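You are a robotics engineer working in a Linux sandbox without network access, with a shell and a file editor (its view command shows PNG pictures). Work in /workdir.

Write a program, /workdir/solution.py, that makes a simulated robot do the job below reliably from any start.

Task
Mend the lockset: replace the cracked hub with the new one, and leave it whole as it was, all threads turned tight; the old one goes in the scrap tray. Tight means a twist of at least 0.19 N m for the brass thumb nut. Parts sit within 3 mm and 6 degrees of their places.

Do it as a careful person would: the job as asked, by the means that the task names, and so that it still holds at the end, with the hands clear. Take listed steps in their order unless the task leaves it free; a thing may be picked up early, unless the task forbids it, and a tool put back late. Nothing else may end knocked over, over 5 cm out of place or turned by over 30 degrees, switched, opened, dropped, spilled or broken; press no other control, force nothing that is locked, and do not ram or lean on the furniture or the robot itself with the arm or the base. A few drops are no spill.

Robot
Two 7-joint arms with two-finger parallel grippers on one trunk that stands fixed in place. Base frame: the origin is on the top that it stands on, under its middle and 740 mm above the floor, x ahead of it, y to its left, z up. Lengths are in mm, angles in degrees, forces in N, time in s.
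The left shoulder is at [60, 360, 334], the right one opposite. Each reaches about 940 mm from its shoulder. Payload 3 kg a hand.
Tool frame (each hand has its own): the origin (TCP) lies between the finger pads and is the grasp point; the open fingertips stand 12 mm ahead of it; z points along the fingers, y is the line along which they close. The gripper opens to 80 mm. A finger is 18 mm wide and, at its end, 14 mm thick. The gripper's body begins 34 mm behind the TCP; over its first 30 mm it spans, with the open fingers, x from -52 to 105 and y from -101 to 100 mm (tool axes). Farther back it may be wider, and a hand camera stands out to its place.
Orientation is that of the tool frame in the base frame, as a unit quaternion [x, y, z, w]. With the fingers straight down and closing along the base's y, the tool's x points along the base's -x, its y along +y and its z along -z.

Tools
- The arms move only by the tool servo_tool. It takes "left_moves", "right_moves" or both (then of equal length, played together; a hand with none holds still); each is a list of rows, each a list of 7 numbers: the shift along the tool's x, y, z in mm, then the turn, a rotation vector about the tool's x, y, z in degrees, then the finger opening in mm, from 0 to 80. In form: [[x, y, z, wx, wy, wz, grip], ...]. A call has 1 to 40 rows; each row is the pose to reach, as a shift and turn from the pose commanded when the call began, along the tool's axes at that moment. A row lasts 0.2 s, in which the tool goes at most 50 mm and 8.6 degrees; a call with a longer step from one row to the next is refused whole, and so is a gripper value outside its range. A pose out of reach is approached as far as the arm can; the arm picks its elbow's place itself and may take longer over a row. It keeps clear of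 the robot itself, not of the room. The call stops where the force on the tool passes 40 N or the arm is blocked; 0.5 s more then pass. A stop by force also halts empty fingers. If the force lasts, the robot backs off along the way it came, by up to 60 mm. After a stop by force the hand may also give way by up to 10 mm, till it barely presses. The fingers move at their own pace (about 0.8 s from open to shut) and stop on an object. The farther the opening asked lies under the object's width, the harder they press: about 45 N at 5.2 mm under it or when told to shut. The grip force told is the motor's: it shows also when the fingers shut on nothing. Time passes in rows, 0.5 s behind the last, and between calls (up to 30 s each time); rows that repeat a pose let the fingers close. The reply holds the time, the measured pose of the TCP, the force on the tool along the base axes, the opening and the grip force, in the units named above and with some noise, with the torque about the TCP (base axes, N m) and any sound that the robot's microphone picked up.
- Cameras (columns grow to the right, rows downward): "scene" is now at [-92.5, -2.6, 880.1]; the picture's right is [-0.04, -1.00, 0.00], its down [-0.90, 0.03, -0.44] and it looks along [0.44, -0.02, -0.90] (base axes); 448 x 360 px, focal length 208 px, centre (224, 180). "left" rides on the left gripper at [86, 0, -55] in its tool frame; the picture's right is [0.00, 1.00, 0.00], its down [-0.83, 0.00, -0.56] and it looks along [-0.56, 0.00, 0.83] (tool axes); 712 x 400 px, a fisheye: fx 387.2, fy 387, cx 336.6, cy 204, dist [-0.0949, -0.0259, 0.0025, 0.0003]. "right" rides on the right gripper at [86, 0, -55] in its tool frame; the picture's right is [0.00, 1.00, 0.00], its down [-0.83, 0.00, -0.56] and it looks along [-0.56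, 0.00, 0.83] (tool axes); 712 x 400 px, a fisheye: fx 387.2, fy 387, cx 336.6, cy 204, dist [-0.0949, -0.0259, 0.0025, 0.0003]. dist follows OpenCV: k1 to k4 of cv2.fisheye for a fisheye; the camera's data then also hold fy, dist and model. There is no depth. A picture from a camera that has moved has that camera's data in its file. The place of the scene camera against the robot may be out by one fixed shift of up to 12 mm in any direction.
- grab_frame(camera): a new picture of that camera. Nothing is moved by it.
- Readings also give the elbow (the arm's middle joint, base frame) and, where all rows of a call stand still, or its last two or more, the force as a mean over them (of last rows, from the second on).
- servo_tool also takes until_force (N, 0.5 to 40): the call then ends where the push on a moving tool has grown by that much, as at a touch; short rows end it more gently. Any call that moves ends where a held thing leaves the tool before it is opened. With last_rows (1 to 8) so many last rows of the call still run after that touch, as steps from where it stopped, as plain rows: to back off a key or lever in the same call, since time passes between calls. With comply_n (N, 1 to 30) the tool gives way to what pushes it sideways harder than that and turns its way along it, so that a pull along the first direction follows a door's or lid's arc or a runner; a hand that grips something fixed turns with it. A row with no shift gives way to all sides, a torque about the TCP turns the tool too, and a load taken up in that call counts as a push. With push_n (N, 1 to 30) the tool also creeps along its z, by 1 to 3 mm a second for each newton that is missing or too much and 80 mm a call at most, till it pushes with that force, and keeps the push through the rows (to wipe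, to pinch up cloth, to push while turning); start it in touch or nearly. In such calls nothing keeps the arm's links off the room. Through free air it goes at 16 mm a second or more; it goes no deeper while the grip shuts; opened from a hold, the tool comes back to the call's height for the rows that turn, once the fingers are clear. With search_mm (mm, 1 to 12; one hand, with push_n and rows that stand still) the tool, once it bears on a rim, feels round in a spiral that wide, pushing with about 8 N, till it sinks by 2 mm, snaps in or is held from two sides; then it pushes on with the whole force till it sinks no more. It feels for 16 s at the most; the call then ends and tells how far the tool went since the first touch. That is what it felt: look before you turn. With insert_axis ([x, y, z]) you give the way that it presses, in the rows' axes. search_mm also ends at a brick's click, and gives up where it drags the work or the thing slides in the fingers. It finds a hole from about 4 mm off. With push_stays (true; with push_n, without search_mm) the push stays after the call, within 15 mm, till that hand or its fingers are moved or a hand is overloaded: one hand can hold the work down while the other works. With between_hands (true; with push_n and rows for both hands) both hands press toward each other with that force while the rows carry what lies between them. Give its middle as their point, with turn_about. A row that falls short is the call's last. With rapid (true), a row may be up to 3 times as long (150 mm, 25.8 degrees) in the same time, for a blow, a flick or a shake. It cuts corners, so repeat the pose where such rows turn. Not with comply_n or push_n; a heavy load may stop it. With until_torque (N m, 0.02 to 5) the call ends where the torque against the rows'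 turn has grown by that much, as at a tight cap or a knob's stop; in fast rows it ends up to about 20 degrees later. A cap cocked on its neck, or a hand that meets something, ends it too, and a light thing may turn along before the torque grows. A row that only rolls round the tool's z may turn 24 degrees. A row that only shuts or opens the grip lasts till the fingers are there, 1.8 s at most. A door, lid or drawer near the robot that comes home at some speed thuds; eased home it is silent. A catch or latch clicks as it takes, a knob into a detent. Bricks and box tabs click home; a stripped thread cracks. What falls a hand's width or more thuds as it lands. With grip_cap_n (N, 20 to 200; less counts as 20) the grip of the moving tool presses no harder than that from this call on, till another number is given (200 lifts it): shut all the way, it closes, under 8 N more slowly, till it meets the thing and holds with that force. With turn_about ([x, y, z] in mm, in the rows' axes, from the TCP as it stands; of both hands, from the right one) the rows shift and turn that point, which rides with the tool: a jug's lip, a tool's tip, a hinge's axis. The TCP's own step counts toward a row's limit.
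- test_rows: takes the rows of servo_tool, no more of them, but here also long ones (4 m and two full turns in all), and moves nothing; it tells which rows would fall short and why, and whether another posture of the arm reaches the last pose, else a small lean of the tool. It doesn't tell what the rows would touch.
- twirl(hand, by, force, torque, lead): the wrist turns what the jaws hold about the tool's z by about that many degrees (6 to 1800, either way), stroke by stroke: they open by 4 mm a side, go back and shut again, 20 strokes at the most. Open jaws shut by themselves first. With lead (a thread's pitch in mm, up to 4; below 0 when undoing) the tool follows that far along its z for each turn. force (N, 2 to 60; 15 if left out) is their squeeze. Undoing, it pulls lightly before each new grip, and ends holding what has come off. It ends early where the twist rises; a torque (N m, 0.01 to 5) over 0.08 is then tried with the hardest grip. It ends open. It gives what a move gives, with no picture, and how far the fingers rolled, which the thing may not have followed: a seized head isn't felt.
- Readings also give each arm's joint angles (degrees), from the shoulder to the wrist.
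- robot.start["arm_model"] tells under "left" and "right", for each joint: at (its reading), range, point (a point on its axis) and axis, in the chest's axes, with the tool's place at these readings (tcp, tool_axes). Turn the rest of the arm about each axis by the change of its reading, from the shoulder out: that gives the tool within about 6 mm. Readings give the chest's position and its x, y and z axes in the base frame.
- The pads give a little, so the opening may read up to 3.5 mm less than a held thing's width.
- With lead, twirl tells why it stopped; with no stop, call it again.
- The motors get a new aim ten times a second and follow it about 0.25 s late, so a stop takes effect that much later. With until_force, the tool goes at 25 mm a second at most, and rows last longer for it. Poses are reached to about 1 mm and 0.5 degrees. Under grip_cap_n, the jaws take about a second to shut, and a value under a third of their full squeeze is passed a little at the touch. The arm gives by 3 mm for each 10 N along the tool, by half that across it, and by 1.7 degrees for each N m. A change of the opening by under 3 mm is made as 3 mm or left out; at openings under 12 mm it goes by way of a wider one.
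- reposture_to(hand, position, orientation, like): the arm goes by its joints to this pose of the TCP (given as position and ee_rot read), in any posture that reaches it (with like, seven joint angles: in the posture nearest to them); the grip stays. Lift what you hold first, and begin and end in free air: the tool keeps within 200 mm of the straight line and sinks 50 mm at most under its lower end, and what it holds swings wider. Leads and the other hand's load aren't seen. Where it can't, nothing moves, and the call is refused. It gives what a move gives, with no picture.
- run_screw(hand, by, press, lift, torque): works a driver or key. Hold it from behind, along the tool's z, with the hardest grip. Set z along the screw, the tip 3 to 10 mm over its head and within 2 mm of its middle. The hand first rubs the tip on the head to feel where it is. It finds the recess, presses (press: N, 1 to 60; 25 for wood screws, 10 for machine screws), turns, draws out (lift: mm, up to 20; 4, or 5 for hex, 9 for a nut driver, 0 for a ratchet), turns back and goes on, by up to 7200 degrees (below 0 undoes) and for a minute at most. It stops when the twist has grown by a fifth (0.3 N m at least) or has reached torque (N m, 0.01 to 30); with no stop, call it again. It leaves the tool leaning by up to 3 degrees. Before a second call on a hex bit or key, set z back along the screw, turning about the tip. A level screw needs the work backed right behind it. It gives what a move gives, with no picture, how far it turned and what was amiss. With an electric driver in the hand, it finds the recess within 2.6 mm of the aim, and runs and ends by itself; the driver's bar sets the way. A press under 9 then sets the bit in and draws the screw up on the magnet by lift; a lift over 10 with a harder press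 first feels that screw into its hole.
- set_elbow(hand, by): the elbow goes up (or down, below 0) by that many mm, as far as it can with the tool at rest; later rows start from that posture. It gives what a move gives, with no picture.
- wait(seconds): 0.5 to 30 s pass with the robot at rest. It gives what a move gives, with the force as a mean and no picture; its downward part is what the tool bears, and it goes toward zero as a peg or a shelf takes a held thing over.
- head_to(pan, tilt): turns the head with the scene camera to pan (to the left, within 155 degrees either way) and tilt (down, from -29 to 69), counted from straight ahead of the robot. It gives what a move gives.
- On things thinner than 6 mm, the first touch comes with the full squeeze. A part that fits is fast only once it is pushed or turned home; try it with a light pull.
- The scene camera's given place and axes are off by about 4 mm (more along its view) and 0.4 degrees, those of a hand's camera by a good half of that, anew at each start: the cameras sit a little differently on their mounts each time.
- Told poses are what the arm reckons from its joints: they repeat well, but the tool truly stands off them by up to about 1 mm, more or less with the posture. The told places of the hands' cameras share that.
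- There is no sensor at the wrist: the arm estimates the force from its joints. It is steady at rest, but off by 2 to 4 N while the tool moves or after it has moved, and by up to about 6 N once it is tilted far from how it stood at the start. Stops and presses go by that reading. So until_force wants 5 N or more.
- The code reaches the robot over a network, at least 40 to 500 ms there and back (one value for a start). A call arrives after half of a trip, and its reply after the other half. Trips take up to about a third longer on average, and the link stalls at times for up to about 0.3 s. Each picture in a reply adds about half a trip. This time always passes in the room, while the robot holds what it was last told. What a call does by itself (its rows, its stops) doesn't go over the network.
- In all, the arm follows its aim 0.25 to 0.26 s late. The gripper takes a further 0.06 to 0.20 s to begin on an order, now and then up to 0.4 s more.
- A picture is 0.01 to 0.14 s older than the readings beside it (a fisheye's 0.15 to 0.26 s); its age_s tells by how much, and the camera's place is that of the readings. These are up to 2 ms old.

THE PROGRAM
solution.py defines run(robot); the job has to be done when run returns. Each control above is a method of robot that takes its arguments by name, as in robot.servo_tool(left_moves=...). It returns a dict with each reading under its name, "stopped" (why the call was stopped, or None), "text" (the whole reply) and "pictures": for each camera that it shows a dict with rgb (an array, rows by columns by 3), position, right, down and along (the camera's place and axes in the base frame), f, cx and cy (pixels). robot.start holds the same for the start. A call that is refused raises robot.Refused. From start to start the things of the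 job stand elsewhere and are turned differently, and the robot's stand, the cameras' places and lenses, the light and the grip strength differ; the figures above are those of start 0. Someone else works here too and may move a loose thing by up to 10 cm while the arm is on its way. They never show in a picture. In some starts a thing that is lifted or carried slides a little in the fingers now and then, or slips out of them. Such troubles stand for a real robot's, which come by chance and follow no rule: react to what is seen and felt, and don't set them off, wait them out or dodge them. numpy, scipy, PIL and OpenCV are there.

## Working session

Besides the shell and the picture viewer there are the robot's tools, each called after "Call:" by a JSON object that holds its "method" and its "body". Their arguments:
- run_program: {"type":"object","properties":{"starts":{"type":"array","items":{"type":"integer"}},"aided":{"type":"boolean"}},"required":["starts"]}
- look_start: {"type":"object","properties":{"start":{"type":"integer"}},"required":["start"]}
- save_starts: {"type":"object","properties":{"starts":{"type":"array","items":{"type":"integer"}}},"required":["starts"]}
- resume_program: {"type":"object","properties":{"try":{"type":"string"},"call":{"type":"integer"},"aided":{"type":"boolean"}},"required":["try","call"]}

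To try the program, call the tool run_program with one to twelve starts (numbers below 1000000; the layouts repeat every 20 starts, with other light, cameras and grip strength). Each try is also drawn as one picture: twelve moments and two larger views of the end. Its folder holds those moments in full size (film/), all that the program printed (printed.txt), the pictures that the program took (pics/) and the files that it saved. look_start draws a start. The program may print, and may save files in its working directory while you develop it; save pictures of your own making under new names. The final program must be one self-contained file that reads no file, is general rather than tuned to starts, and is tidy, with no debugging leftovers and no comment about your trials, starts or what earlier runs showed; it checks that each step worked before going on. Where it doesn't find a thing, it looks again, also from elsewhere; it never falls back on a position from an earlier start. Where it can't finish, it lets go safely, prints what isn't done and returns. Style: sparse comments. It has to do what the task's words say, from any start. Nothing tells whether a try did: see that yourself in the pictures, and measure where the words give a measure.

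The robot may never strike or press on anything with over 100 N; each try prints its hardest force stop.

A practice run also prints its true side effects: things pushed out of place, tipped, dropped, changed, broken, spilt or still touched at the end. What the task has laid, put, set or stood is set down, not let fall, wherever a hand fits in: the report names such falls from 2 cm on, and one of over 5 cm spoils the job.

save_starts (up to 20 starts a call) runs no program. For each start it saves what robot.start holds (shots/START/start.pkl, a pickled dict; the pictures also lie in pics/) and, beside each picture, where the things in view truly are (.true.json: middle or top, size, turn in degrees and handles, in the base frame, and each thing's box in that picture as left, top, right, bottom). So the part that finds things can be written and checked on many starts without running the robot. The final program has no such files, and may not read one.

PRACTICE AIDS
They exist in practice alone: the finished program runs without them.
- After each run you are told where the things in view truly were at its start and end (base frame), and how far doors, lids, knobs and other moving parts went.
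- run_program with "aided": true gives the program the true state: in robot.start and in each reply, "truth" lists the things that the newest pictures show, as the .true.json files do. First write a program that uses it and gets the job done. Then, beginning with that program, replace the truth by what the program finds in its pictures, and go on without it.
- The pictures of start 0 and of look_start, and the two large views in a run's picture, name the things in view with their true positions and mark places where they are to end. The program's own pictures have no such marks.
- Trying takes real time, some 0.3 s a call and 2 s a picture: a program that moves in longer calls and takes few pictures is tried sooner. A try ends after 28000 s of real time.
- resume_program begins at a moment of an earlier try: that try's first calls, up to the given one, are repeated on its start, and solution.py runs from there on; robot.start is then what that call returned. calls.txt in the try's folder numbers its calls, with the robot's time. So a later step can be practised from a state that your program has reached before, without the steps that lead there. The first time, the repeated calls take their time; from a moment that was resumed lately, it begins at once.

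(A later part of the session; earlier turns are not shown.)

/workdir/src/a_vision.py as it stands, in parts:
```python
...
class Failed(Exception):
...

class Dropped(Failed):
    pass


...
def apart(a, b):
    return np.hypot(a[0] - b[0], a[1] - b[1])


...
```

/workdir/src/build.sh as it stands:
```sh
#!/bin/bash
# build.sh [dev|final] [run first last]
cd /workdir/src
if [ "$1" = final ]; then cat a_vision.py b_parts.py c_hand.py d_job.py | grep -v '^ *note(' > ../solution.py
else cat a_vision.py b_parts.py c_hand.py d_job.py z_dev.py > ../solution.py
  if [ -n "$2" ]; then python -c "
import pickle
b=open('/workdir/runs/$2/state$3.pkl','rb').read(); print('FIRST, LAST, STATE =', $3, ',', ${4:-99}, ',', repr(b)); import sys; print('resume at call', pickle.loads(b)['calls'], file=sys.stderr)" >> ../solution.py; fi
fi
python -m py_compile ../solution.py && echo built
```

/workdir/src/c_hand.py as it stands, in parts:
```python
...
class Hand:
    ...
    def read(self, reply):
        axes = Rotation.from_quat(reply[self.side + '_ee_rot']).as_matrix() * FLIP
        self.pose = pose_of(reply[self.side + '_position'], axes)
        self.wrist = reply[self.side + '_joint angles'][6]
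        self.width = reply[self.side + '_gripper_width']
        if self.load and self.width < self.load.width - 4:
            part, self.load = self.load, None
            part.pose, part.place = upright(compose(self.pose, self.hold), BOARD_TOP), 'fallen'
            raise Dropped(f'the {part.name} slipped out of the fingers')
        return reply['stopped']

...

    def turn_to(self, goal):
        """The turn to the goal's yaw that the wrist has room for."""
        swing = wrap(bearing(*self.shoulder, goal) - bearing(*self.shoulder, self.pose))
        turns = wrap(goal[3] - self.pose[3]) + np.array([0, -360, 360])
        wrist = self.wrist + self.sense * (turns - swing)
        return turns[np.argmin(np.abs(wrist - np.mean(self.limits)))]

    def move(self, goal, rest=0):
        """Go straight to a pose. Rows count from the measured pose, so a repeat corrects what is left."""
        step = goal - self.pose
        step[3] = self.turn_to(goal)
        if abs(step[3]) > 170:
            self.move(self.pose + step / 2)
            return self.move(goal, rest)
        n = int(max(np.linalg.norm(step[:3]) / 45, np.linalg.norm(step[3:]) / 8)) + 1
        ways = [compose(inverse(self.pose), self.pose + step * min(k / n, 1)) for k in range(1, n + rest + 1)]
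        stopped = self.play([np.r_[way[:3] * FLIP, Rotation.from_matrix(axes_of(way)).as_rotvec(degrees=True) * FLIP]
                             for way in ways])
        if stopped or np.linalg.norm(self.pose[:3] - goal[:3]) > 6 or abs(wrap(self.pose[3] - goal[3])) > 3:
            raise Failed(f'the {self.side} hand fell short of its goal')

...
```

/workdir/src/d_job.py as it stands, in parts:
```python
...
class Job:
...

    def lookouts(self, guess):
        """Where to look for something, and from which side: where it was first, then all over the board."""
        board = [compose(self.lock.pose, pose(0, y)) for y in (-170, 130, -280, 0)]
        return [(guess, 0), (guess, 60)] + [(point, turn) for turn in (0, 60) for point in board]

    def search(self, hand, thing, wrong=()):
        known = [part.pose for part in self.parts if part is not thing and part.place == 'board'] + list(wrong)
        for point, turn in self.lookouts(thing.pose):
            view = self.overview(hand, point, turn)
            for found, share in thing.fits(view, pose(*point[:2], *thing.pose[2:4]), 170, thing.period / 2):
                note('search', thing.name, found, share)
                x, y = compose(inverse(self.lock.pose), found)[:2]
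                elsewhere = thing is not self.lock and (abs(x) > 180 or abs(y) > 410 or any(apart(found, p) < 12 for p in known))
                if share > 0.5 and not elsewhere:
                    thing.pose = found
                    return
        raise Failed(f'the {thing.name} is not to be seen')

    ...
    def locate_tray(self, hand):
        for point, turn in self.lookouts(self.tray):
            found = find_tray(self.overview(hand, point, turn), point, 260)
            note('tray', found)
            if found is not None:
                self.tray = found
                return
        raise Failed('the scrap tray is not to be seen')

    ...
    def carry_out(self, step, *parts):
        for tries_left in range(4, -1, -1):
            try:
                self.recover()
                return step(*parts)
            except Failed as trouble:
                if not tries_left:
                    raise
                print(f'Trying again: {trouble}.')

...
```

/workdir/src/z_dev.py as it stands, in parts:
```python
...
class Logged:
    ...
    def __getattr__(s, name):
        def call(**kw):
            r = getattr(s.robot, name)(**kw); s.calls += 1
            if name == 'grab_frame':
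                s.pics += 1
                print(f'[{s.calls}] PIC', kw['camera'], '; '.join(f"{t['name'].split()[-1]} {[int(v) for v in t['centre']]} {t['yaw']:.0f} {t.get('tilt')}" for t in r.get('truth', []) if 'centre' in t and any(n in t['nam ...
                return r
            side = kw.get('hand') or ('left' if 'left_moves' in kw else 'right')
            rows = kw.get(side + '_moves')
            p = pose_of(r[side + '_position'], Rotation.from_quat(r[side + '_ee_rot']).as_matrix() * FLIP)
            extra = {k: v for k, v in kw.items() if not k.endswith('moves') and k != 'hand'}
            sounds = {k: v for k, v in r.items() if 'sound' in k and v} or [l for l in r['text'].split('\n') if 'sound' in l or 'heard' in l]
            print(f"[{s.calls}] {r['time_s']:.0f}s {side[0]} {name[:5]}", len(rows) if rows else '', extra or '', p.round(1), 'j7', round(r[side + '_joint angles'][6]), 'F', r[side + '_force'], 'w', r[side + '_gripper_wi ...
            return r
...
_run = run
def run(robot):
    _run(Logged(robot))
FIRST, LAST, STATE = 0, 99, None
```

Call:
{"method": "run_program", "body": {"starts": [0,1], "aided": true}}

```text
start 0: the program ran to its end; ended at 672 s after 358 calls; force stops 0; side effects: none; picture: runs/010_start0/film.png
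truly, at the start (base frame, mm): new hub middle [225.0, 23.0, 31.0], turned -175.0 degrees; lock cover middle [325.0, 170.0, 49.0], turned -90.0 degrees; knob rose middle [325.0, 138.0, 49.0], turned -90.0 degrees; porcelain door knob middle [325.0, 138.0, 64.0], turned -90.0 degrees; brass thumb nut middle [289.0, 231.0, 50.0], turned -90.0 degrees; brass thumb nut middle [361.0, 109.0, 50.0], turned -90.0 degrees; scrap tray top [405.0, -145.0, 16.0], turned -90.0 degrees; lock leaflet middle [605.0, 170.0, 133.0], turned -90.0 degrees; wax tin middle [890.0, 410.0, 175.0], turned 90.0 degrees; filler spreader middle [831.0, -357.0, 169.0], turned 95.0 degrees; paint brush middle [952.0, -32.0, 167.0], turned 170.0 degrees; wax pad middle [880.0, 570.0, 175.0]; mud pan middle [1000.0, -350.0, 190.0], turned 90.0 degrees; scrap tray middle [405.0, -145.0, 23.0], turned -90.0 degrees
truly, at the end (base frame, mm): lock cover middle [326.0, 169.0, 48.0], turned -90.0 degrees; knob rose middle [326.0, 138.0, 49.0], turned -90.0 degrees; porcelain door knob middle [325.0, 138.0, 64.0], turned -90.0 degrees; brass thumb nut middle [290.0, 230.0, 50.0], turned -61.0 degrees; brass thumb nut middle [362.0, 108.0, 50.0], turned -95.0 degrees; cracked hub middle [406.0, -146.0, 35.0], turned -90.0 degrees; scrap tray top [406.0, -145.0, 16.0], turned -90.0 degrees; drop cloth middle [428.0, -390.0, 25.0], its own corners [[508.0, -487.0, 7.0], [461.0, -393.0, 1.0], [510.0, -312.0, 40.0], [346.0, -386.0, 3.0]], 16% lying open; filler spreader middle [831.0, -357.0, 169.0], turned 95.0 degrees; lock leaflet middle [605.0, 170.0, 133.0], turned -90.0 degrees; wax pad middle [880.0, 570.0, 175.0]; wax tin middle [890.0, 410.0, 175.0], turned 90.0 degrees; small spray bottle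 middle [840.0, 750.0, 272.0], turned 90.0 degrees
230, 50] -61 0; nut [362, 108, 50] -95 0
  * locate knob [423.45 471.61  16.     0.16   0.     0.  ] [0.21 0.61 0.   0.   0.   0.  ] 0.79
[342] 650s l servo 1  [423.7 471.3 104.9   0.3  -0.1  -0.2] j7 -17 F [0.9, 0.5, 0.5] w 75.8 0.1  
[343] 651s l servo 1  [423.4 472.2 101.9   0.    0.5  -0.3] j7 -16 F [2.2, 1.5, -0.4] w 75.8 0.0  
[344] 652s l servo 4 {'until_force': 10} [423.1 471.7  84.5  -0.1   0.5  -0.3] j7 -15 F [1.0, 0.7, 1.3] w 75.8 0.1  
[345] 654s l servo 1  [422.9 471.9  84.4   0.    0.5  -0. ] j7 -14 F [1.1, 1.1, 1.8] w 52.5 45.1  
[346] 656s l servo 7 {'until_force': 20} [422.6 471.5 117.6   0.    0.3  -0. ] j7 -16 F [0.7, 1.3, -2.8] w 52.5 44.8  
[347] 657s l servo 1  [422.8 471.7 136.8  -0.1   0.3  -0. ] j7 -17 F [1.8, 2.0, -2.6] w 52.5 45.1  
[348] 660s l servo 10  [326.4 137.8 143.9  -0.2   0.1  -0. ] j7 26 F [0.8, 1.2, -3.1] w 52.5 44.7  
[349] PIC left hub [326, 137, 35] -89 0; cover [326, 169, 48] -90 0; rose [326, 138, 49] -90 0; knob [328, 138, 116] -90 1; nut [290, 230, 50] -61 0; nut [362, 108, 50] -95 0; hub [406, -146, 35] -90 0; tray [406, -145, 23] -90 0
  * hold knob [0.9  0.13 0.   0.   0.   0.  ] 0.76 [ 0.82  1.08  0.42  0.34 -1.08  1.43] 0.59
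[350] 661s l servo 1  [324.1 137.5 129.6  -0.2  -0.3  -0.1] j7 27 F [1.9, 1.9, -1.3] w 52.5 45.3  
[351] 662s l servo 1  [324.1 137.7 127.   -0.2   0.1  -0. ] j7 28 F [1.7, 1.8, -1.2] w 52.5 45.3  
[352] 664s l servo 9 {'until_force': 11} [324.  137.5  92.3  -0.1   0.1  -0. ] j7 40 F [0.8, 1.0, -0.8] w 52.5 44.8 stopped in row 9 (left hand): the force on the tool changed by as much as was asked;  
  * insert knob [-0.04  0.02  0.4   0.24  0.11 -0.  ]
[353] 666s l servo 1  [324.  137.4  92.5  -0.2   0.1  -0.1] j7 40 F [0.5, 1.5, 0.8] w 75.8 0.1  
[354] 667s l servo 2  [324.  137.  134.4  -0.2  -0.   -0.1] j7 26 F [1.8, 0.2, -1.9] w 75.8 0.1  
[355] 668s l servo 3  [325.1 138.  135.2  -0.2   0.1  -0. ] j7 26 F [1.8, 0.7, -1.4] w 75.8 0.1  
[356] PIC left hub [326, 137, 35] -90 0; cover [326, 169, 48] -90 0; rose [326, 138, 49] -90 0; knob [325, 138, 64] -90 0; nut [290, 230, 50] -61 0; nut [362, 108, 50] -95 0; hub [406, -146, 35] -90 0; tray [406, -145, 23] -90 0
  * confirm knob [323.89 137.71  23.5   -0.2    0.     0.  ] [-1.6   0.11  0.    0.    0.    0.  ] 0.61
The lock is mended.
[357] 671s l servo 10  [482.  504.2 333.8  -0.2  -0.1   0. ] j7 -20 F [1.8, 1.5, -1.1] w 75.8 0.0  
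[358] 672s r servo 1  [ 480.  -503.9  334.3   30.3   -0.1   -0. ] j7 -48 F [0.5, -0.8, 1.3] w 58.1 0.2

start 1: the program ran to its end; ended at 471 s after 296 calls; force stops 0; side effects: none; picture: runs/010_start1/film.png
truly, at the start (base frame, mm): new hub middle [346.0, 214.0, 31.0], turned 4.0 degrees; lock cover middle [375.0, 70.0, 49.0], turned -90.0 degrees; knob rose middle [375.0, 38.0, 49.0], turned -90.0 degrees; porcelain door knob middle [375.0, 38.0, 64.0], turned -90.0 degrees; brass thumb nut middle [339.0, 131.0, 50.0], turned -90.0 degrees; brass thumb nut middle [411.0, 9.0, 50.0], turned -90.0 degrees; scrap tray top [372.0, -228.0, 16.0], turned 41.0 degrees; lock leaflet middle [655.0, 70.0, 133.0], turned -90.0 degrees; wax tin middle [940.0, 310.0, 175.0], turned 90.0 degrees; lock case middle [375.0, 78.0, 34.0], turned -90.0 degrees; lock work board middle [375.0, 70.0, 24.0], turned -90.0 degrees; scrap tray middle [372.0, -228.0, 23.0], turned 41.0 degrees; paint brush middle [1002.0, -132.0, 167.0], turned 170.0 degrees
truly, at the end (base frame, mm): new hub middle [346.0, 214.0, 31.0], turned 4.0 degrees; lock cover middle [375.0, 70.0, 49.0], turned -90.0 degrees; knob rose middle [375.0, 38.0, 49.0], turned -90.0 degrees; porcelain door knob middle [537.0, 223.0, 28.0], turned -59.0 degrees; brass thumb nut middle [339.0, 131.0, 50.0], turned -90.0 degrees; brass thumb nut middle [411.0, 9.0, 50.0], turned -90.0 degrees; cracked hub middle [375.0, 39.0, 35.0], turned -90.0 degrees; scrap tray top [372.0, -228.0, 16.0], turned 41.0 degrees; drop cloth middle [478.0, -490.0, 25.0], its own corners [[558.0, -587.0, 7.0], [511.0, -493.0, 1.0], [560.0, -412.0, 40.0], [396.0, -486.0, 3.0]], 16% lying open; small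 spray bottle trigger middle [890.0, 619.0, 340.0], turned to -0.0 degrees (shut 0.0, open 20.0); scrap tray middle [372.0, -228.0, 23.0], turned 41.0 degrees; filler spreader middle [881.0, -457.0, 169.0], turned 95.0 degrees; small spray bottle middle [890.0, 650.0, 272.0], turned 90.0 degrees
truly, parts that move: small spray bottle trigger turns from 0 (shut) to 20 (open) degrees: -0 at the start, -0 to -0 on the way, -0 at the end
 nut [339, 131, 50] -90 0; nut [411, 9, 50] -90 0; hub [375, 39, 35] -90 0; tray [372, -228, 23] 41 0
  * search knob [490.58 180.22  12.    -0.38   0.     0.  ] 0.54
  * search knob [532.58  43.36  12.    -0.38   0.     0.  ] 0.36
  * search knob [516.73 250.05  12.    -0.38   0.     0.  ] 0.23
  * search knob [532.53  98.33  12.    -0.38   0.     0.  ] 0.22
  * search knob [521.57  98.24  12.    -0.38   0.     0.  ] 0.2
  * search knob [522.49  54.1   12.    -0.38   0.     0.  ] 0.18
[291] 464s l servo 12  [ 337.9 -269.2  239.3   59.8   -0.2    0. ] j7 103 F [-0.3, 1.1, 1.8] w 76.4 0.0  
[292] PIC left hub [346, 214, 31] 4 0; cover [375, 70, 49] -90 0; rose [375, 38, 49] -90 0; knob [537, 223, 28] -59 67; nut [339, 131, 50] -90 0; nut [411, 9, 50] -90 0; hub [375, 39, 35] -90 0; tray [372, -228, 23] 41 0
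  * search knob [ 522.61 -145.2    12.     -0.38    0.      0.  ] 0.31
  * search knob [ 523.85 -162.83   12.     -0.38    0.      0.  ] 0.29
  * search knob [ 359.64 -246.35   12.     -0.38    0.      0.  ] 0.24
  * search knob [ 543.27 -151.99   12.     -0.38    0.      0.  ] 0.22
  * search knob [ 436.32 -361.22   12.     -0.38    0.      0.  ] 0.18
  * search knob [ 396.8  -303.88   12.     -0.38    0.      0.  ] 0.18
[293] 467s l servo 9  [340.3  10.5 241.   59.8  -0.2   0. ] j7 86 F [-0.7, -0.6, 0.8] w 76.4 0.1  
[294] PIC left hub [346, 214, 31] 4 0; cover [375, 70, 49] -90 0; rose [375, 38, 49] -90 0; knob [537, 223, 28] -59 67; nut [339, 131, 50] -90 0; nut [411, 9, 50] -90 0; hub [375, 39, 35] -90 0; tray [372, -228, 23] 41 0
  * search knob [492.74 162.74  12.    -0.38   0.     0.  ] 0.53
  * search knob [522.76 -96.83  12.    -0.38   0.     0.  ] 0.34
  * search knob [524.39  30.5   12.    -0.38   0.     0.  ] 0.27
  * search knob [533.76 -47.95  12.    -0.38   0.     0.  ] 0.27
  * search knob [515.01 198.24  12.    -0.38   0.     0.  ] 0.26
  * search knob [524.03  56.58  12.    -0.38   0.     0.  ] 0.23
Stopped: the knob is not to be seen. Not done: take the knob off, find the new hub and the tray, take the rose off, take the nut off, take the nut off, take the cover off, take the lever off, scrap the cracked hub, fit the new hub, fit the lever, fit the cover, put a nut on, tighten it, put a nut on, tighten it, fit the rose, fit the knob.
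[295] 470s l servo 12  [479.5 504.2 337.7   0.    0.    0.5] j7 -21 F [-0.3, 0.7, 0.1] w 76.4 0.2  
[296] 471s r servo 1  [ 480.2 -503.5  334.2   29.9    0.1    0. ] j7 -44 F [0.0, 1.1, 1.1] w 80.0 0.1
```

```bash
cd /workdir && cut -c1-210 runs/010_start1/printed.txt | grep -v 'search' | head -62
```

```text
=== STEP 0 find_lock [] after call 0
[1] 2s r servo 8  [ 480.  -504.4  335.6   30.1    0.    -0. ] j7 -44 F [0.3, 1.9, 1.5] w 80.0 0.1  
[2] PIC scene hub [346, 214, 31] 4 0; cover [375, 70, 49] -90 0; rose [375, 38, 49] -90 0; knob [375, 38, 64] -90 0; nut [339, 131, 50] -90 0; nut [411, 9, 50] -90 0; tray [372, -228, 23] 41 0
[3] 5s l servo 9  [371.7  63.6 300.2   0.    0.   -0. ] j7 37 F [0.1, -0.9, -0.5] w 80.0 0.0  
[4] PIC left hub [346, 214, 31] 4 0; cover [375, 70, 49] -90 0; rose [375, 38, 49] -90 0; knob [375, 38, 64] -90 0; nut [339, 131, 50] -90 0; nut [411, 9, 50] -90 0; tray [372, -228, 23] 41 0
  * lock [372.  64.   0.   0.   0.   0.] [370.28  71.28  -1.3    0.23   0.     0.  ] 0.78
[5] 8s l servo 4  [370.4  72.1 220.    0.    0.   -0. ] j7 38 F [0.0, -1.3, -0.8] w 80.0 0.0  
[6] PIC left hub [346, 214, 31] 4 0; cover [375, 70, 49] -90 0; rose [375, 38, 49] -90 0; knob [375, 38, 64] -90 0; nut [339, 131, 50] -90 0; nut [411, 9, 50] -90 0; tray [372, -228, 23] 41 0
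  * calib [370.23  71.36  -0.64   0.18  -0.01   0.47] 0.75
[7] 9s l servo 4  [370.1  15.7 149.7   0.    0.   -0. ] j7 51 F [-1.1, 0.9, 0.5] w 80.0 0.2  
[8] PIC left hub [346, 214, 31] 4 0; cover [375, 70, 49] -90 0; rose [375, 38, 49] -90 0; knob [375, 38, 64] -90 0; nut [339, 131, 50] -90 0; nut [411, 9, 50] -90 0; tray [372, -228, 23] 41 0
  * calib [370.59  71.17  -0.62   0.24   0.08   0.35] 0.8
[9] 11s l servo 5  [370.6 126.4 149.7   0.    0.   -0. ] j7 33 F [-0.9, -0.2, -1.1] w 80.0 0.0  
[10] PIC left hub [346, 214, 31] 4 0; cover [375, 70, 49] -90 0; rose [375, 38, 49] -90 0; knob [375, 38, 64] -90 0; nut [339, 131, 50] -90 0; nut [411, 9, 50] -90 0; tray [372, -228, 23] 41 0
  * calib [370.95  71.38  -1.02   0.28  -0.01   0.58] 0.69
[11] 14s l servo 10  [365.2  62.6 150.6  60.1   0.3   0. ] j7 104 F [-0.4, 0.7, 0.3] w 80.0 0.0  
[12] PIC left hub [346, 214, 31] 4 0; cover [375, 70, 49] -90 0; rose [375, 38, 49] -90 0; knob [375, 38, 64] -90 0; nut [339, 131, 50] -90 0; nut [411, 9, 50] -90 0; tray [372, -228, 23] 41 0
  * calib [372.73  67.69  -0.62   0.12  -0.33   0.28] 0.82
[13] 19s l servo 21  [370.1  81.3 149.9 -90.   -0.2  -0.2] j7 -50 F [0.1, -0.6, -0.7] w 80.0 0.1  
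[14] PIC left hub [346, 214, 31] 4 0; cover [375, 70, 49] -90 0; rose [375, 38, 49] -90 0; knob [375, 38, 64] -90 0; nut [339, 131, 50] -90 0; nut [411, 9, 50] -90 0; tray [372, -228, 23] 41 0
  * calib [374.85  75.31  -0.36   0.27   0.13   0.09] 0.76
  * mount [374.85  71.22   0.     0.01  -0.02   0.02   0.6    2.55   1.43   0.32   0.21  -0.13] [374.83  71.23   0.    -0.03  -0.07   0.05   0.63   2.43   1.44   0.36   0.21  -0.13] 0.76
=== STEP 1 strip ['knob'] after call 14
[15] 23s l servo 14  [476.1 371.1 134.2  -0.3  -0.1   0.3] j7 -2 F [0.0, 0.0, 0.5] w 80.0 0.0  
[16] PIC left hub [346, 214, 31] 4 0; cover [375, 70, 49] -90 0; rose [375, 38, 49] -90 0; knob [375, 38, 64] -90 0; nut [339, 131, 50] -90 0; nut [411, 9, 50] -90 0; tray [372, -228, 23] 41 0
  * locate stand [474.63 371.44  12.    -0.03   0.     0.  ] [-0.38  0.27  0.    0.    0.    0.  ] 0.85
[17] 26s l servo 10  [375.4  38.5 134.3   0.1   0.3  -0.2] j7 50 F [-1.5, 0.6, 1.1] w 76.0 0.1  
[18] PIC left hub [346, 214, 31] 4 0; cover [375, 70, 49] -90 0; rose [375, 38, 49] -90 0; knob [375, 38, 64] -90 0; nut [339, 131, 50] -90 0; nut [411, 9, 50] -90 0; tray [372, -228, 23] 41 0
  * locate knob [374.77  39.45  23.5   -0.03   0.     0.  ] [-0.05  0.22  0.    0.    0.    0.  ] 0.71
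[19] 27s l servo 1  [374.7  39.1 111.8   0.1  -0.2   0.3] j7 52 F [-0.4, 1.1, 0.0] w 76.0 0.0  
[20] 28s l servo 1  [374.6  40.  108.7   0.1  -0.2  -0.2] j7 53 F [0.4, 0.4, 1.1] w 76.0 0.1  
[21] 29s l servo 4 {'until_force': 10} [375.3  39.7  92.2   0.1  -0.3  -0.2] j7 55 F [-1.0, 1.1, 1.3] w 76.0 0.0  
[22] 31s l servo 1  [375.2  39.5  92.4  -0.    0.1  -0.2] j7 56 F [-0.7, -0.3, 0.3] w 52.8 41.1  
[23] 33s l servo 7 {'until_force': 20} [374.9  40.3 125.9  -0.    0.1  -0.2] j7 51 F [0.8, 0.6, -2.3] w 52.8 40.7  
[24] 34s l servo 1  [375.   40.3 136.7   0.1   0.1  -0.2] j7 49 F [-0.2, 0.3, -1.7] w 52.8 40.6  
[25] 35s l servo 8  [428.  211.9 137.   -0.3  -0.3  -0.1] j7 20 F [1.2, 0.6, 0.6] w 0.0 0.1 stopped in row 5 (left hand): the held thing left the tool;  
Trying again: the knob slipped out of the fingers.
[26] 36s l servo 1  [427.9 211.6 137.   -0.3  -0.3  -0.1] j7 20 F [1.3, 0.2, 0.6] w 10.0 0.1  
[27] 37s l servo 3  [427.3 211.5 135.   -0.3   0.2  -0.2] j7 21 F [-0.2, 0.2, 0.5] w 76.4 0.0  
[28] PIC left hub [346, 214, 31] 4 0; cover [375, 70, 49] -90 0; rose [375, 38, 49] -90 0; knob [537, 223, 28] -59 67; nut [339, 131, 50] -90 0; nut [411, 9, 50] -90 0; hub [375, 39, 35] -90 0; tray [372, -228,
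  * locate knob [413.41 198.79  12.    -0.38   0.     0.  ] [-14.02 -12.56   0.     0.     0.     0.  ] 0.04
[29] 39s l servo 5  [357.6 212.5 240.4  -0.1  -0.3   0.2] j7 18 F [-1.3, -1.3, 0.8] w 76.4 0.0  
[30] PIC left hub [346, 214, 31] 4 0; cover [375, 70, 49] -90 0; rose [375, 38, 49] -90 0; knob [537, 223, 28] -59 67; nut [339, 131, 50] -90 0; nut [411, 9, 50] -90 0; hub [375, 39, 35] -90 0; tray [372, -228,
[31] 42s l servo 10  [393.1 150.1 239.8  60.1   0.1  -0.1] j7 80 F [-0.3, 0.1, 1.1] w 76.4 0.0  
[32] PIC left hub [346, 214, 31] 4 0; cover [375, 70, 49] -90 0; rose [375, 38, 49] -90 0; knob [537, 223, 28] -59 67; nut [339, 131, 50] -90 0; nut [411, 9, 50] -90 0; hub [375, 39, 35] -90 0; tray [372, -228,
[33] 45s l servo 10  [304.4 -97.9 240.3  -0.1  -0.   -0.1] j7 64 F [-2.1, 1.6, 0.1] w 76.4 0.0  
[34] PIC left hub [346, 214, 31] 4 0; cover [375, 70, 49] -90 0; rose [375, 38, 49] -90 0; knob [537, 223, 28] -59 67; nut [339, 131, 50] -90 0; nut [411, 9, 50] -90 0; hub [375, 39, 35] -90 0; tray [372, -228,
[35] 47s l servo 9  [304.1 200.2 240.    0.3   0.1   0.2] j7 20 F [-1.2, 0.8, -0.2] w 76.4 0.1  
[36] PIC left hub [346, 214, 31] 4 0; cover [375, 70, 49] -90 0; rose [375, 38, 49] -90 0; knob [537, 223, 28] -59 67; nut [339, 131, 50] -90 0; nut [411, 9, 50] -90 0; hub [375, 39, 35] -90 0; tray [372, -228,
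[37] 50s l servo 12  [ 303.9 -208.1  240.    -0.2    0.1   -0.1] j7 80 F [-0.7, -0.1, -0.9] w 76.4 0.0  
[38] PIC left hub [346, 214, 31] 4 0; cover [375, 70, 49] -90 0; rose [375, 38, 49] -90 0; knob [537, 223, 28] -59 67; nut [339, 131, 50] -90 0; nut [411, 9, 50] -90 0; hub [375, 39, 35] -90 0; tray [372, -228,
[39] 53s l servo 9  [304.1  70.8 239.9   0.2  -0.5   0.1] j7 34 F [-1.3, -0.1, 0.6] w 76.4 0.0  
[40] PIC left hub [346, 214, 31] 4 0; cover [375, 70, 49] -90 0; rose [375, 38, 49] -90 0; knob [537, 223, 28] -59 67; nut [339, 131, 50] -90 0; nut [411, 9, 50] -90 0; hub [375, 39, 35] -90 0; tray [372, -228,
[41] 56s l servo 10  [ 338.9 -159.3  239.    59.6    0.4   -0. ] j7 118 F [-0.5, -0.3, 0.7] w 76.4 0.0  
[42] PIC left hub [346, 214, 31] 4 0; cover [375, 70, 49] -90 0; rose [375, 38, 49] -90 0; knob [537, 223, 28] -59 67; nut [339, 131, 50] -90 0; nut [411, 9, 50] -90 0; hub [375, 39, 35] -90 0; tray [372, -228,
[43] 59s l servo 9  [338.6 140.4 238.2  60.    0.1   0.1] j7 110 F [-1.3, -0.5, 0.3] w 76.4 0.1  
[44] PIC left hub [346, 214, 31] 4 0; cover [375, 70, 49] -90 0; rose [375, 38, 49] -90 0; knob [537, 223, 28] -59 67; nut [339, 131, 50] -90 0; nut [411, 9, 50] -90 0; hub [375, 39, 35] -90 0; tray [372, -228,
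[45] 62s l servo 10  [490.1 179.5 135.5  -0.3  -0.3   0. ] j7 11 F [-0.8, 2.0, 0.9] w 76.4 0.0  
[46] PIC left hub [346, 214, 31] 4 0; cover [375, 70, 49] -90 0; rose [375, 38, 49] -90 0; knob [537, 223, 28] -59 67; nut [339, 131, 50] -90 0; nut [411, 9, 50] -90 0; hub [375, 39, 35] -90 0; tray [372, -228,
  * locate knob [492.35 189.84  12.    -0.38   0.     0.  ] [ 2.51 10.05  0.    0.    0.    0.  ] 0.27
[47] 64s l servo 5  [420.3 179.8 240.1   0.2   0.2  -0.2] j7 43 F [-0.1, 0.0, 1.3] w 76.4 0.0  
[48] PIC left hub [346, 214, 31] 4 0; cover [375, 70, 49] -90 0; rose [375, 38, 49] -90 0; knob [537, 223, 28] -59 67; nut [339, 131, 50] -90 0; nut [411, 9, 50] -90 0; hub [375, 39, 35] -90 0; tray [372, -228,
```

```bash
cd /workdir && grep -E '^(===|  \*|Try)|twirl|until_torque' runs/010_start0/printed.txt | grep -v search | cut -c1-190
```

```text
=== STEP 0 find_lock [] after call 0
  * lock [316. 164.   0.   0.   0.   0.] [321.32 168.31  -1.31  -0.14   0.     0.  ] 0.83
  * calib [322.   168.34  -1.36  -0.12  -0.1    0.48] 0.76
  * calib [322.53 168.82  -1.42  -0.01   0.16   0.64] 0.8
  * calib [322.28 168.5   -1.45  -0.12  -0.01   0.75] 0.69
  * calib [324.29 167.81  -1.08  -0.3   -0.54   0.31] 0.83
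  * calib [321.87 171.29  -1.23  -0.09   0.3    0.12] 0.78
  * mount [323.66 170.11   0.    -0.02  -0.     0.04   1.43   0.11  -0.65   0.42  -0.07   0.08] [323.58 170.13   0.    -0.07  -0.     0.19   1.54  -0.    -0.59   0.46  -0.05   0.07] 0.77
=== STEP 1 strip ['knob'] after call 14
  * locate stand [424.   470.85  12.    -0.07   0.     0.  ] [0.07 0.84 0.   0.   0.   0.  ] 0.84
  * locate knob [323.78 138.14  23.5   -0.07   0.     0.  ] [0.23 0.01 0.   0.   0.   0.  ] 0.66
  * touch [-0.62  0.15 -0.3   0.23 -0.    0.11]
=== STEP 2 survey [] after call 27
  * calib [326.6  175.67   0.5   -0.25  -0.05   0.08] 0.94
  * calib [326.51 175.58   1.03  -0.21  -0.09   0.02] 0.85
  * calib [326.75 175.67   0.67  -0.1    0.09   0.19] 0.85
  * calib [331.61 172.22   0.68  -0.15   0.03   0.21] 0.94
  * calib [319.95 170.16   0.87  -0.28   0.07  -0.04] 0.92
  * mount [326.08 169.56   0.    -0.13  -0.     0.01   0.58  -5.89  -2.65   0.12   0.     0.09] [326.03 169.59   0.    -0.15   0.03   0.06   0.51  -5.86  -2.71   0.11  -0.02   0.09] 0.9
  * tray [ 406.37 -144.91   16.      0.      0.      0.  ]
=== STEP 3 strip ['rose'] after call 44
  * locate rose [326.01 137.15  43.    -0.15   0.     0.  ] [ 0.07 -0.44  0.    0.    0.    0.  ] 0.87
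  * touch [ 0.51 -0.14 -0.5  -0.    0.16  0.16]
=== STEP 4 strip ['nut'] after call 55
  * locate nut [361.86 108.49  43.    -0.15   0.     0.  ] [-0.  0.  0.  0.  0.  0.] 0.97
[80] 164s r twirl  {'force': 30, 'by': -900, 'lead': -0.8} [361.3 107.6  67.3 -68.9  -0.1  -0.1] j7 -194 F [-0.1, -0.2, -0.6] w 23.7 26.0 it has come off its thread and is still held 
  * touch [ 0.66 -0.19  0.1  -0.26  0.   -0.  ]
=== STEP 5 strip ['nut'] after call 86
  * locate nut [289.74 229.85  43.    -0.15   0.     0.  ] [-0.44 -0.84  0.    0.    0.    0.  ] 1.0
[111] 254s r twirl  {'force': 30, 'by': -900, 'lead': -0.8} [290.1 229.6  67.7 -72.2   0.3   0.2] j7 -185 F [0.8, -1.0, 0.2] w 23.7 26.0 it has come off its thread and is still held 
  * touch [-0.2  -1.02  0.   -0.26 -0.16  0.  ]
=== STEP 6 strip ['cover'] after call 117
  * locate cover [326.71 168.62  40.    -0.1    0.     0.  ] [ 0.68 -0.97  0.    0.05  0.    0.  ] 0.67
  * touch [ 0.37  0.89 -0.1  -0.19  0.    0.46]
=== STEP 7 strip ['lever'] after call 130
  * locate lever [307.69 183.93  26.    -0.43   0.     0.  ] [ 1.13 -1.21  0.   -0.28  0.    0.  ] 0.7
  * touch [-0.09 -0.41 -0.4  -0.01 -0.08  0.08]
=== STEP 8 scrap [] after call 143
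  * locate cracked hub [326.82 137.14  16.    -0.16   0.     0.  ] [ 0.88 -0.45  0.   -0.01  0.    0.  ] 0.79
  * tray [ 406.37 -146.41   16.      0.      0.      0.  ]
  * touch [-0.18  0.45 -0.6   0.   -0.08 -0.24]
=== STEP 9 fit ['new hub'] after call 159
  * locate lock [326.83 168.83   0.    -0.08   0.     0.  ] [ 0.8  -0.75  0.    0.07  0.    0.  ] 0.79
  * locate new hub [225.99  22.25  12.   -85.65   0.     0.  ] [ 0.11 -1.05  0.   -0.6   0.    0.  ] 0.67
  * hold new hub [ 0.45  0.62  0.   -0.77  0.    0.  ] 0.73 [ 0.04  0.65  0.37 -0.18  0.37 -0.09] 0.73
  * insert new hub [-0.14  0.76 -0.   -0.   -0.12 -0.22]
  * confirm new hub [327.16 137.11  16.     0.55   0.     0.  ] [0.37 0.28 0.   0.63 0.   0.  ] 0.89
=== STEP 10 fit ['lever'] after call 182
  * locate lock [326.76 168.9    0.    -0.1    0.     0.  ] [-0.07  0.07  0.   -0.03  0.    0.  ] 0.72
  * locate lever [422.13 170.25  12.    -0.02   0.     0.  ] [0.21 1.35 0.   0.14 0.   0.  ] 0.61
  * hold lever [-0.65 -0.08  0.   -0.19  0.    0.  ] 0.49 [-2.17 -0.55  0.62 -0.59 -0.14  1.75] 0.77
  * insert lever [ 0.52  0.17  0.3  -0.09 -0.   -0.  ]
  * confirm lever [308.12 184.62  26.    -0.49   0.     0.  ] [ 0.84  0.19  0.   -0.39  0.    0.  ] 0.87
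=== STEP 11 fit ['cover'] after call 202
  * locate lock [326.62 169.12   0.    -0.11   0.     0.  ] [-0.14  0.21  0.   -0.    0.    0.  ] 0.65
  * locate cover [201.91 170.51  12.    -0.55   0.     0.  ] [-0.26 -0.23  0.   -0.2   0.    0.  ] 0.96
  * hold cover [-0.5   0.61  0.   -0.4   0.    0.  ] 0.8 [-0.08  0.55 -0.23 -0.16  0.08 -0.18] 0.79
  * insert cover [-0.16 -0.22 -0.   -0.18  0.11 -0.11]
  * confirm cover [326.4  168.64  40.     0.11   0.     0.  ] [-0.22 -0.48  0.    0.21  0.    0.  ] 0.69
=== STEP 12 fit ['nut'] after call 222
  * peg stud [362.64 108.16  43.    -0.11   0.     0.  ] [0.13 0.11 0.   0.   0.   0.  ] 0.89
  * locate nut [327.57 287.75  12.    -0.4    0.     0.  ] [ 0.57 -1.65  0.    0.    0.    0.  ] 1.0
  * hold nut [ 0.38 -0.41  0.    0.    0.    0.  ] 0.98 [ 0.95 -0.43 -0.36 -0.01  0.19 -0.53] 0.98
  * insert nut [ 0.08 -0.02 -0.6  -0.14  0.08 -0.08]
  * confirm nut [362.82 107.99  48.    -0.11   0.     0.  ] [ 0.19 -0.16  0.    0.    0.    0.  ] 1.0
=== STEP 13 tighten ['nut'] after call 240
  * locate nut [362.84 108.19  48.    -0.11   0.     0.  ] [0.01 0.2  0.   0.   0.   0.  ] 1.0
[246] 431s r servo 6 {'until_torque': 0.2} [362.3 108.6  63.2 -32.3  -0.    0.3] j7 88 F [-2.3, 0.6, 0.8] w 23.7 45.0  
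[248] 438s r servo 13 {'until_torque': 0.2} [362.7 108.2  62.1 -14.8  -0.2   0.3] j7 73 F [-2.3, -2.8, 2.7] w 24.1 44.9  
[250] 445s r servo 13 {'until_torque': 0.2} [362.8 108.1  61.6 -13.8   0.   -0. ] j7 73 F [-0.1, 0.2, 1.3] w 23.7 44.8  
[252] 453s r servo 13 {'until_torque': 0.2} [362.7 108.4  61.4 -14.4  -0.1   0.1] j7 73 F [-2.9, -0.7, 0.2] w 23.7 45.2  
[254] 460s r servo 13 {'until_torque': 0.2} [362.7 108.4  60.5 -14.   -0.1   0.1] j7 73 F [-1.3, -0.8, -0.1] w 23.7 45.0  
[256] 468s r servo 13 {'until_torque': 0.2} [362.4 108.3  59.4 -13.4  -0.2   0. ] j7 73 F [-0.9, -0.5, 0.9] w 23.7 44.7  
[258] 475s r servo 13 {'until_torque': 0.2} [362.6 108.   59.5 -13.7  -0.1   0.2] j7 73 F [-2.3, -1.4, 0.9] w 23.7 45.4  
[260] 484s r servo 13 {'until_torque': 0.2} [362.2 108.4  58.5 -13.3  -0.1   0.1] j7 73 F [-0.6, -1.6, -0.1] w 23.7 44.7  
[262] 491s r servo 13 {'until_torque': 0.2} [362.6 108.3  58.7  70.4  -0.    0.3] j7 1 F [-0.2, 0.0, 0.9] w 23.7 44.8 stopped in row 11 (right hand): the torque grew by the amount asked;  
[264] 504s r twirl  {'force': 30, 'by': 90, 'torque': 0.28, 'lead': 0.8} [362.3 108.5  58.3  65.8  -0.1   0.1] j7 5 F [0.6, -1.3, -0.8] w 37.7 0.1 the twist at the wrist rose to the torque a
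  * confirm nut [362.83 108.22  43.    -0.11   0.     0.  ] [-0.01  0.03  0.    0.    0.    0.  ] 0.98
=== STEP 14 fit ['nut'] after call 268
  * peg stud [289.96 229.46  43.    -0.11   0.     0.  ] [-0.77 -0.72  0.    0.    0.    0.  ] 0.89
  * locate nut [430.4   79.91  12.    -0.4    0.     0.  ] [ 0.8  -0.35  0.    0.    0.    0.  ] 0.98
  * hold nut [ 0.31 -0.51  0.    0.    0.    0.  ] 0.93 [ 1.07 -0.56 -0.53  0.01  0.27 -0.45] 0.95
  * insert nut [ 0.26  0.26 -0.5   0.27  0.49 -0.16]
  * confirm nut [290.01 229.25  48.    -0.11   0.     0.  ] [ 0.05 -0.22  0.    0.    0.    0.  ] 0.92
=== STEP 15 tighten ['nut'] after call 288
  * locate nut [290.07 229.45  48.    -0.11   0.     0.  ] [0.06 0.21 0.   0.   0.   0.  ] 0.96
[294] 538s r servo 5 {'until_torque': 0.2} [289.1 230.6  62.1 -20.7   0.   -0. ] j7 91 F [-2.5, 2.4, 1.6] w 23.7 45.1  
[296] 545s r servo 13 {'until_torque': 0.2} [290.9 230.1  61.7  -5.4   0.1  -0.1] j7 77 F [0.4, 2.4, 0.5] w 24.1 44.3  
[298] 552s r servo 13 {'until_torque': 0.2} [291.3 230.1  61.2  -6.    0.1  -0. ] j7 78 F [1.1, 3.0, -0.1] w 23.7 44.8  
[300] 561s r servo 13 {'until_torque': 0.2} [290.7 230.1  60.3  -5.    0.    0.1] j7 78 F [-0.9, 1.9, 0.9] w 23.7 44.6  
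[302] 568s r servo 13 {'until_torque': 0.2} [291.3 229.8  59.7  -5.4   0.1  -0.1] j7 78 F [0.6, 2.9, -0.5] w 23.7 44.8  
[304] 576s r servo 13 {'until_torque': 0.2} [291.  230.1  59.5  -5.2   0.    0.1] j7 78 F [1.9, 3.2, 0.0] w 23.7 45.5  
[306] 584s r servo 13 {'until_torque': 0.2} [291.3 229.9  58.6  -5.    0.1   0.1] j7 78 F [0.6, 4.0, 0.0] w 23.7 44.6  
[308] 591s r servo 13 {'until_torque': 0.2} [290.6 230.   57.8  -5.    0.1   0.2] j7 78 F [0.0, 4.6, 1.1] w 23.7 44.6  
[310] 598s r servo 13 {'until_torque': 0.2} [290.6 229.9  57.5 114.3  -0.3   0. ] j7 -26 F [-1.7, -3.6, 2.8] w 23.7 45.3 stopped in row 9 (right hand): the torque grew by the amount asked;  
[312] 612s r twirl  {'force': 30, 'by': 90, 'torque': 0.28, 'lead': 0.8} [290.5 230.4  57.6 102.   -0.2  -0. ] j7 -15 F [0.2, -0.5, 0.1] w 37.7 0.1 the twist at the wrist rose to the torque 
  * confirm nut [290.83 229.56  43.    -0.11   0.     0.  ] [0.77 0.1  0.   0.   0.   0.  ] 0.98
=== STEP 16 fit ['rose'] after call 316
  * peg hub [327.23 137.33  16.     0.03   0.     0.  ] [  0.68   0.21 -27.     0.14   0.     0.  ] 0.75
  * locate rose [326.84  41.35  12.    -0.15   0.     0.  ] [ 0.78 -0.08  0.    0.    0.    0.  ] 0.77
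  * hold rose [-0.07 -0.49  0.    0.    0.    0.  ] 0.82 [ 0.67 -0.53 -0.69  0.   -0.03  0.17] 0.96
  * insert rose [ 0.26  0.45 -0.3   0.3  -0.   -0.  ]
  * confirm rose [327.42 137.5   43.     0.03   0.     0.  ] [0.18 0.17 0.   0.   0.   0.  ] 0.79
=== STEP 17 fit ['knob'] after call 336
  * peg hub [325.49 137.61  16.    -0.2    0.     0.  ] [-1.07  0.49 -7.5  -0.09  0.    0.  ] 0.93
  * locate knob [423.45 471.61  16.     0.16   0.     0.  ] [0.21 0.61 0.   0.   0.   0.  ] 0.79
  * hold knob [0.9  0.13 0.   0.   0.   0.  ] 0.76 [ 0.82  1.08  0.42  0.34 -1.08  1.43] 0.59
  * insert knob [-0.04  0.02  0.4   0.24  0.11 -0.  ]
  * confirm knob [323.89 137.71  23.5   -0.2    0.     0.  ] [-1.6   0.11  0.    0.    0.    0.  ] 0.61
```

View /workdir/runs/010_start1/film.png

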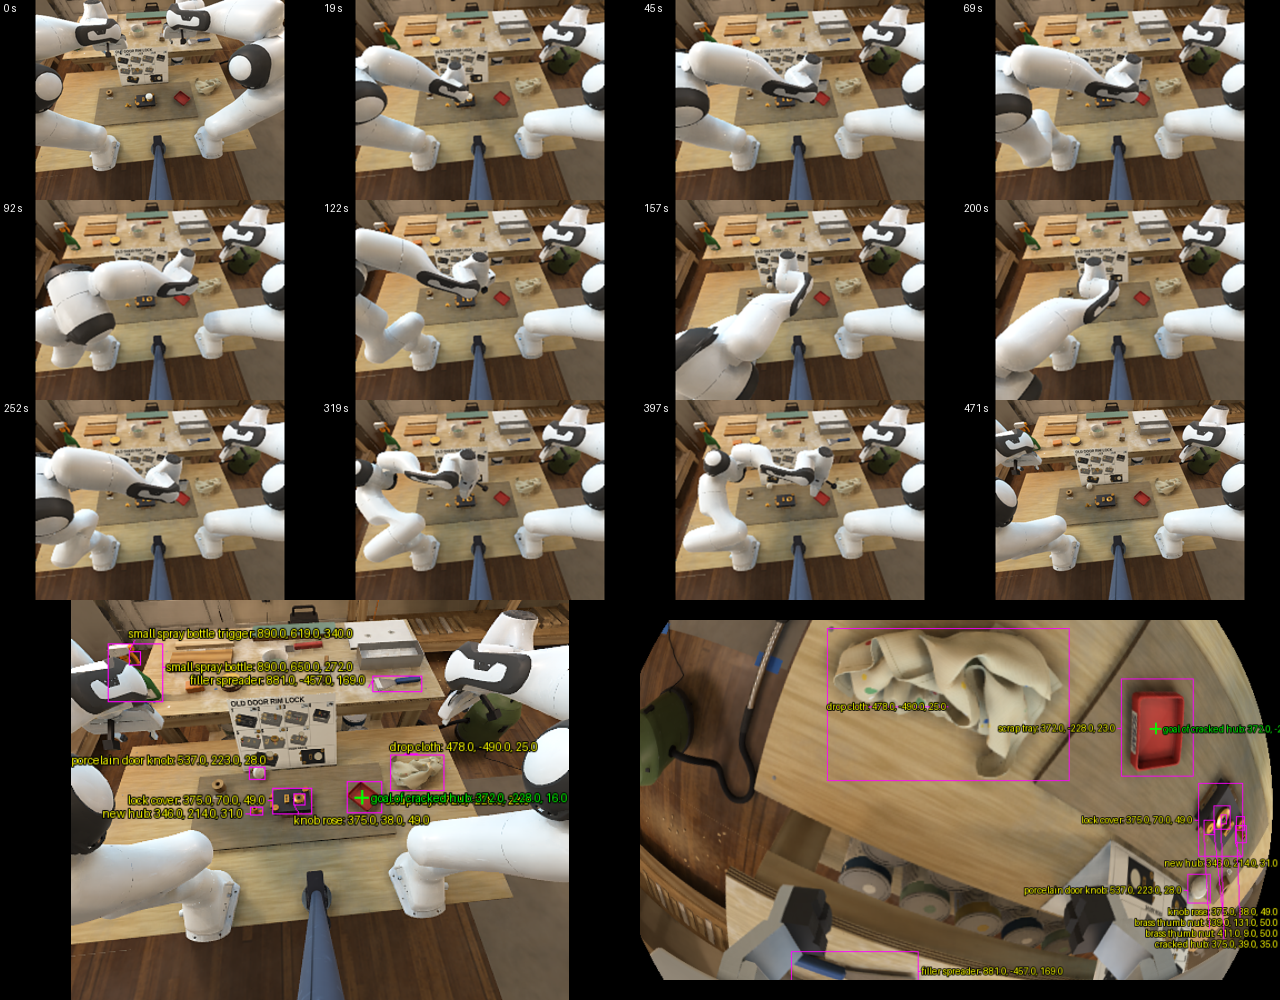

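```bash
cd /workdir && ls -l --time-style=full-iso runs/010_start0 runs/010_start1 | awk '{print $6,$7,$9}' | cut -c1-19,30- | grep -v state | head -30; ls -l --time-style=full-iso solution.py runs/010_start0/state{0,5,17}.pkl runs/010_start0/pics/* | awk '{print $6,$7,$9}' | sed -n '1,8p;$p'; ls runs/010_start1/pics | head -40 | tr '\n' ' '; cat runs/010_start1/calls.txt | sed -n 20,30p
```

```text
  
  
1970-01-01 00:00:00 calls.txt
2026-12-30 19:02:24 film
1970-01-01 00:00:00 film.png
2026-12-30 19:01:52 pics
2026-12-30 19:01:58 printed.txt
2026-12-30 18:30:36 solution.py
  
  
  
1970-01-01 00:00:00 calls.txt
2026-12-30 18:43:37 film
1970-01-01 00:00:00 film.png
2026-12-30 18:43:10 pics
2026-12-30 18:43:15 printed.txt
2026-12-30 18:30:36 solution.py
1970-01-01 00:00:00.000000000 runs/010_start0/pics/000_left.json
1970-01-01 00:00:00.000000000 runs/010_start0/pics/000_left.png
1970-01-01 00:00:00.000000000 runs/010_start0/pics/000_right.json
1970-01-01 00:00:00.000000000 runs/010_start0/pics/000_right.png
1970-01-01 00:00:00.000000000 runs/010_start0/pics/000_scene.json
1970-01-01 00:00:00.000000000 runs/010_start0/pics/000_scene.png
1970-01-01 00:00:00.000000000 runs/010_start0/pics/002_scene.json
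1970-01-01 00:00:00.000000000 runs/010_start0/pics/002_scene.png
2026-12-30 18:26:07.030412749 solution.py
000_left.json 000_left.png 000_right.json 000_right.png 000_scene.json 000_scene.png 002_scene.json 002_scene.png 004_left.json 004_left.png 007_left.json 007_left.png 009_left.json 009_left.png 011_left.json 011_left.png 014_left.json 014_left.png 017_left.json 017_left.png 019_left.json 019_left.png 022_left.json 022_left.png 033_left.json 033_left.png 036_left.json 036_left.png 038_left.json 038_left.png 041_left.json 041_left.png 043_left.json 043_left.png 046_left.json 046_left.png 048_left.json 048_left.png 051_left.json 051_left.png 20 27.8 s servo_tool
21 29.2 s servo_tool
22 30.9 s servo_tool
23 32.8 s servo_tool
24 33.6 s servo_tool
25 35.0 s servo_tool
26 36.0 s servo_tool
27 37.1 s servo_tool
28 37.2 s grab_frame
29 38.9 s servo_tool
30 38.9 s grab_frame
```

```bash
cd /workdir/src && python - <<'E'
s=open('a_vision.py').read()
s=s.replace('''class Dropped(Failed):
    pass
''','''class Lost(Failed):
    pass
''')
open('a_vision.py','w').write(s)
s=open('c_hand.py').read()
s=s.replace("raise Dropped(","raise Failed(").replace("np.linalg.norm(step[:3]) / 45,","np.linalg.norm(step[:3]) / (25 if self.load else 45),")
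s=s.replace('''    def turn_to(self, goal):''','''    def reaches(self, point):
        return 290 < apart(point, self.shoulder) < 740

    def turn_to(self, goal):''')
open('c_hand.py','w').write(s)
s=open('d_job.py').read()
s=s.replace('''    def lookouts(self, guess):''','''    def lookouts(self, hand, guess):''').replace("for y in (-170, 130, -280, 0)]\n        return [(guess, 0), (guess, 60)] + [(point, turn) for turn in (0, 60) for point in board]",
"for y in (-170, 130, -280)]\n        board = [point for point in board if 330 < apart(point, hand.shoulder) < 640]\n        return [(guess, 0), (guess, -50)] + [(point, 0) for point in board]")
s=s.replace("self.lookouts(thing.pose)","self.lookouts(hand, thing.pose)").replace("self.lookouts(self.tray)","self.lookouts(hand, self.tray)")
s=s.replace("raise Failed(f'the {thing.name} is not to be seen')","raise Lost(f'the {thing.name} is not to be seen')")
s=s.replace("if not tries_left:","if not tries_left or isinstance(trouble, Lost):")
open('d_job.py','w').write(s)
s=open('z_dev.py').read()
s=s.replace("s.pics += 1\n","s.pics += 1\n")
s=s.replace("    _run(Logged(robot))","    _run(Logged(robot))\n    print('\\n' * 1500 + 'END')")
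open('z_dev.py','w').write(s)
E
./build.sh dev
```

```text
built
```

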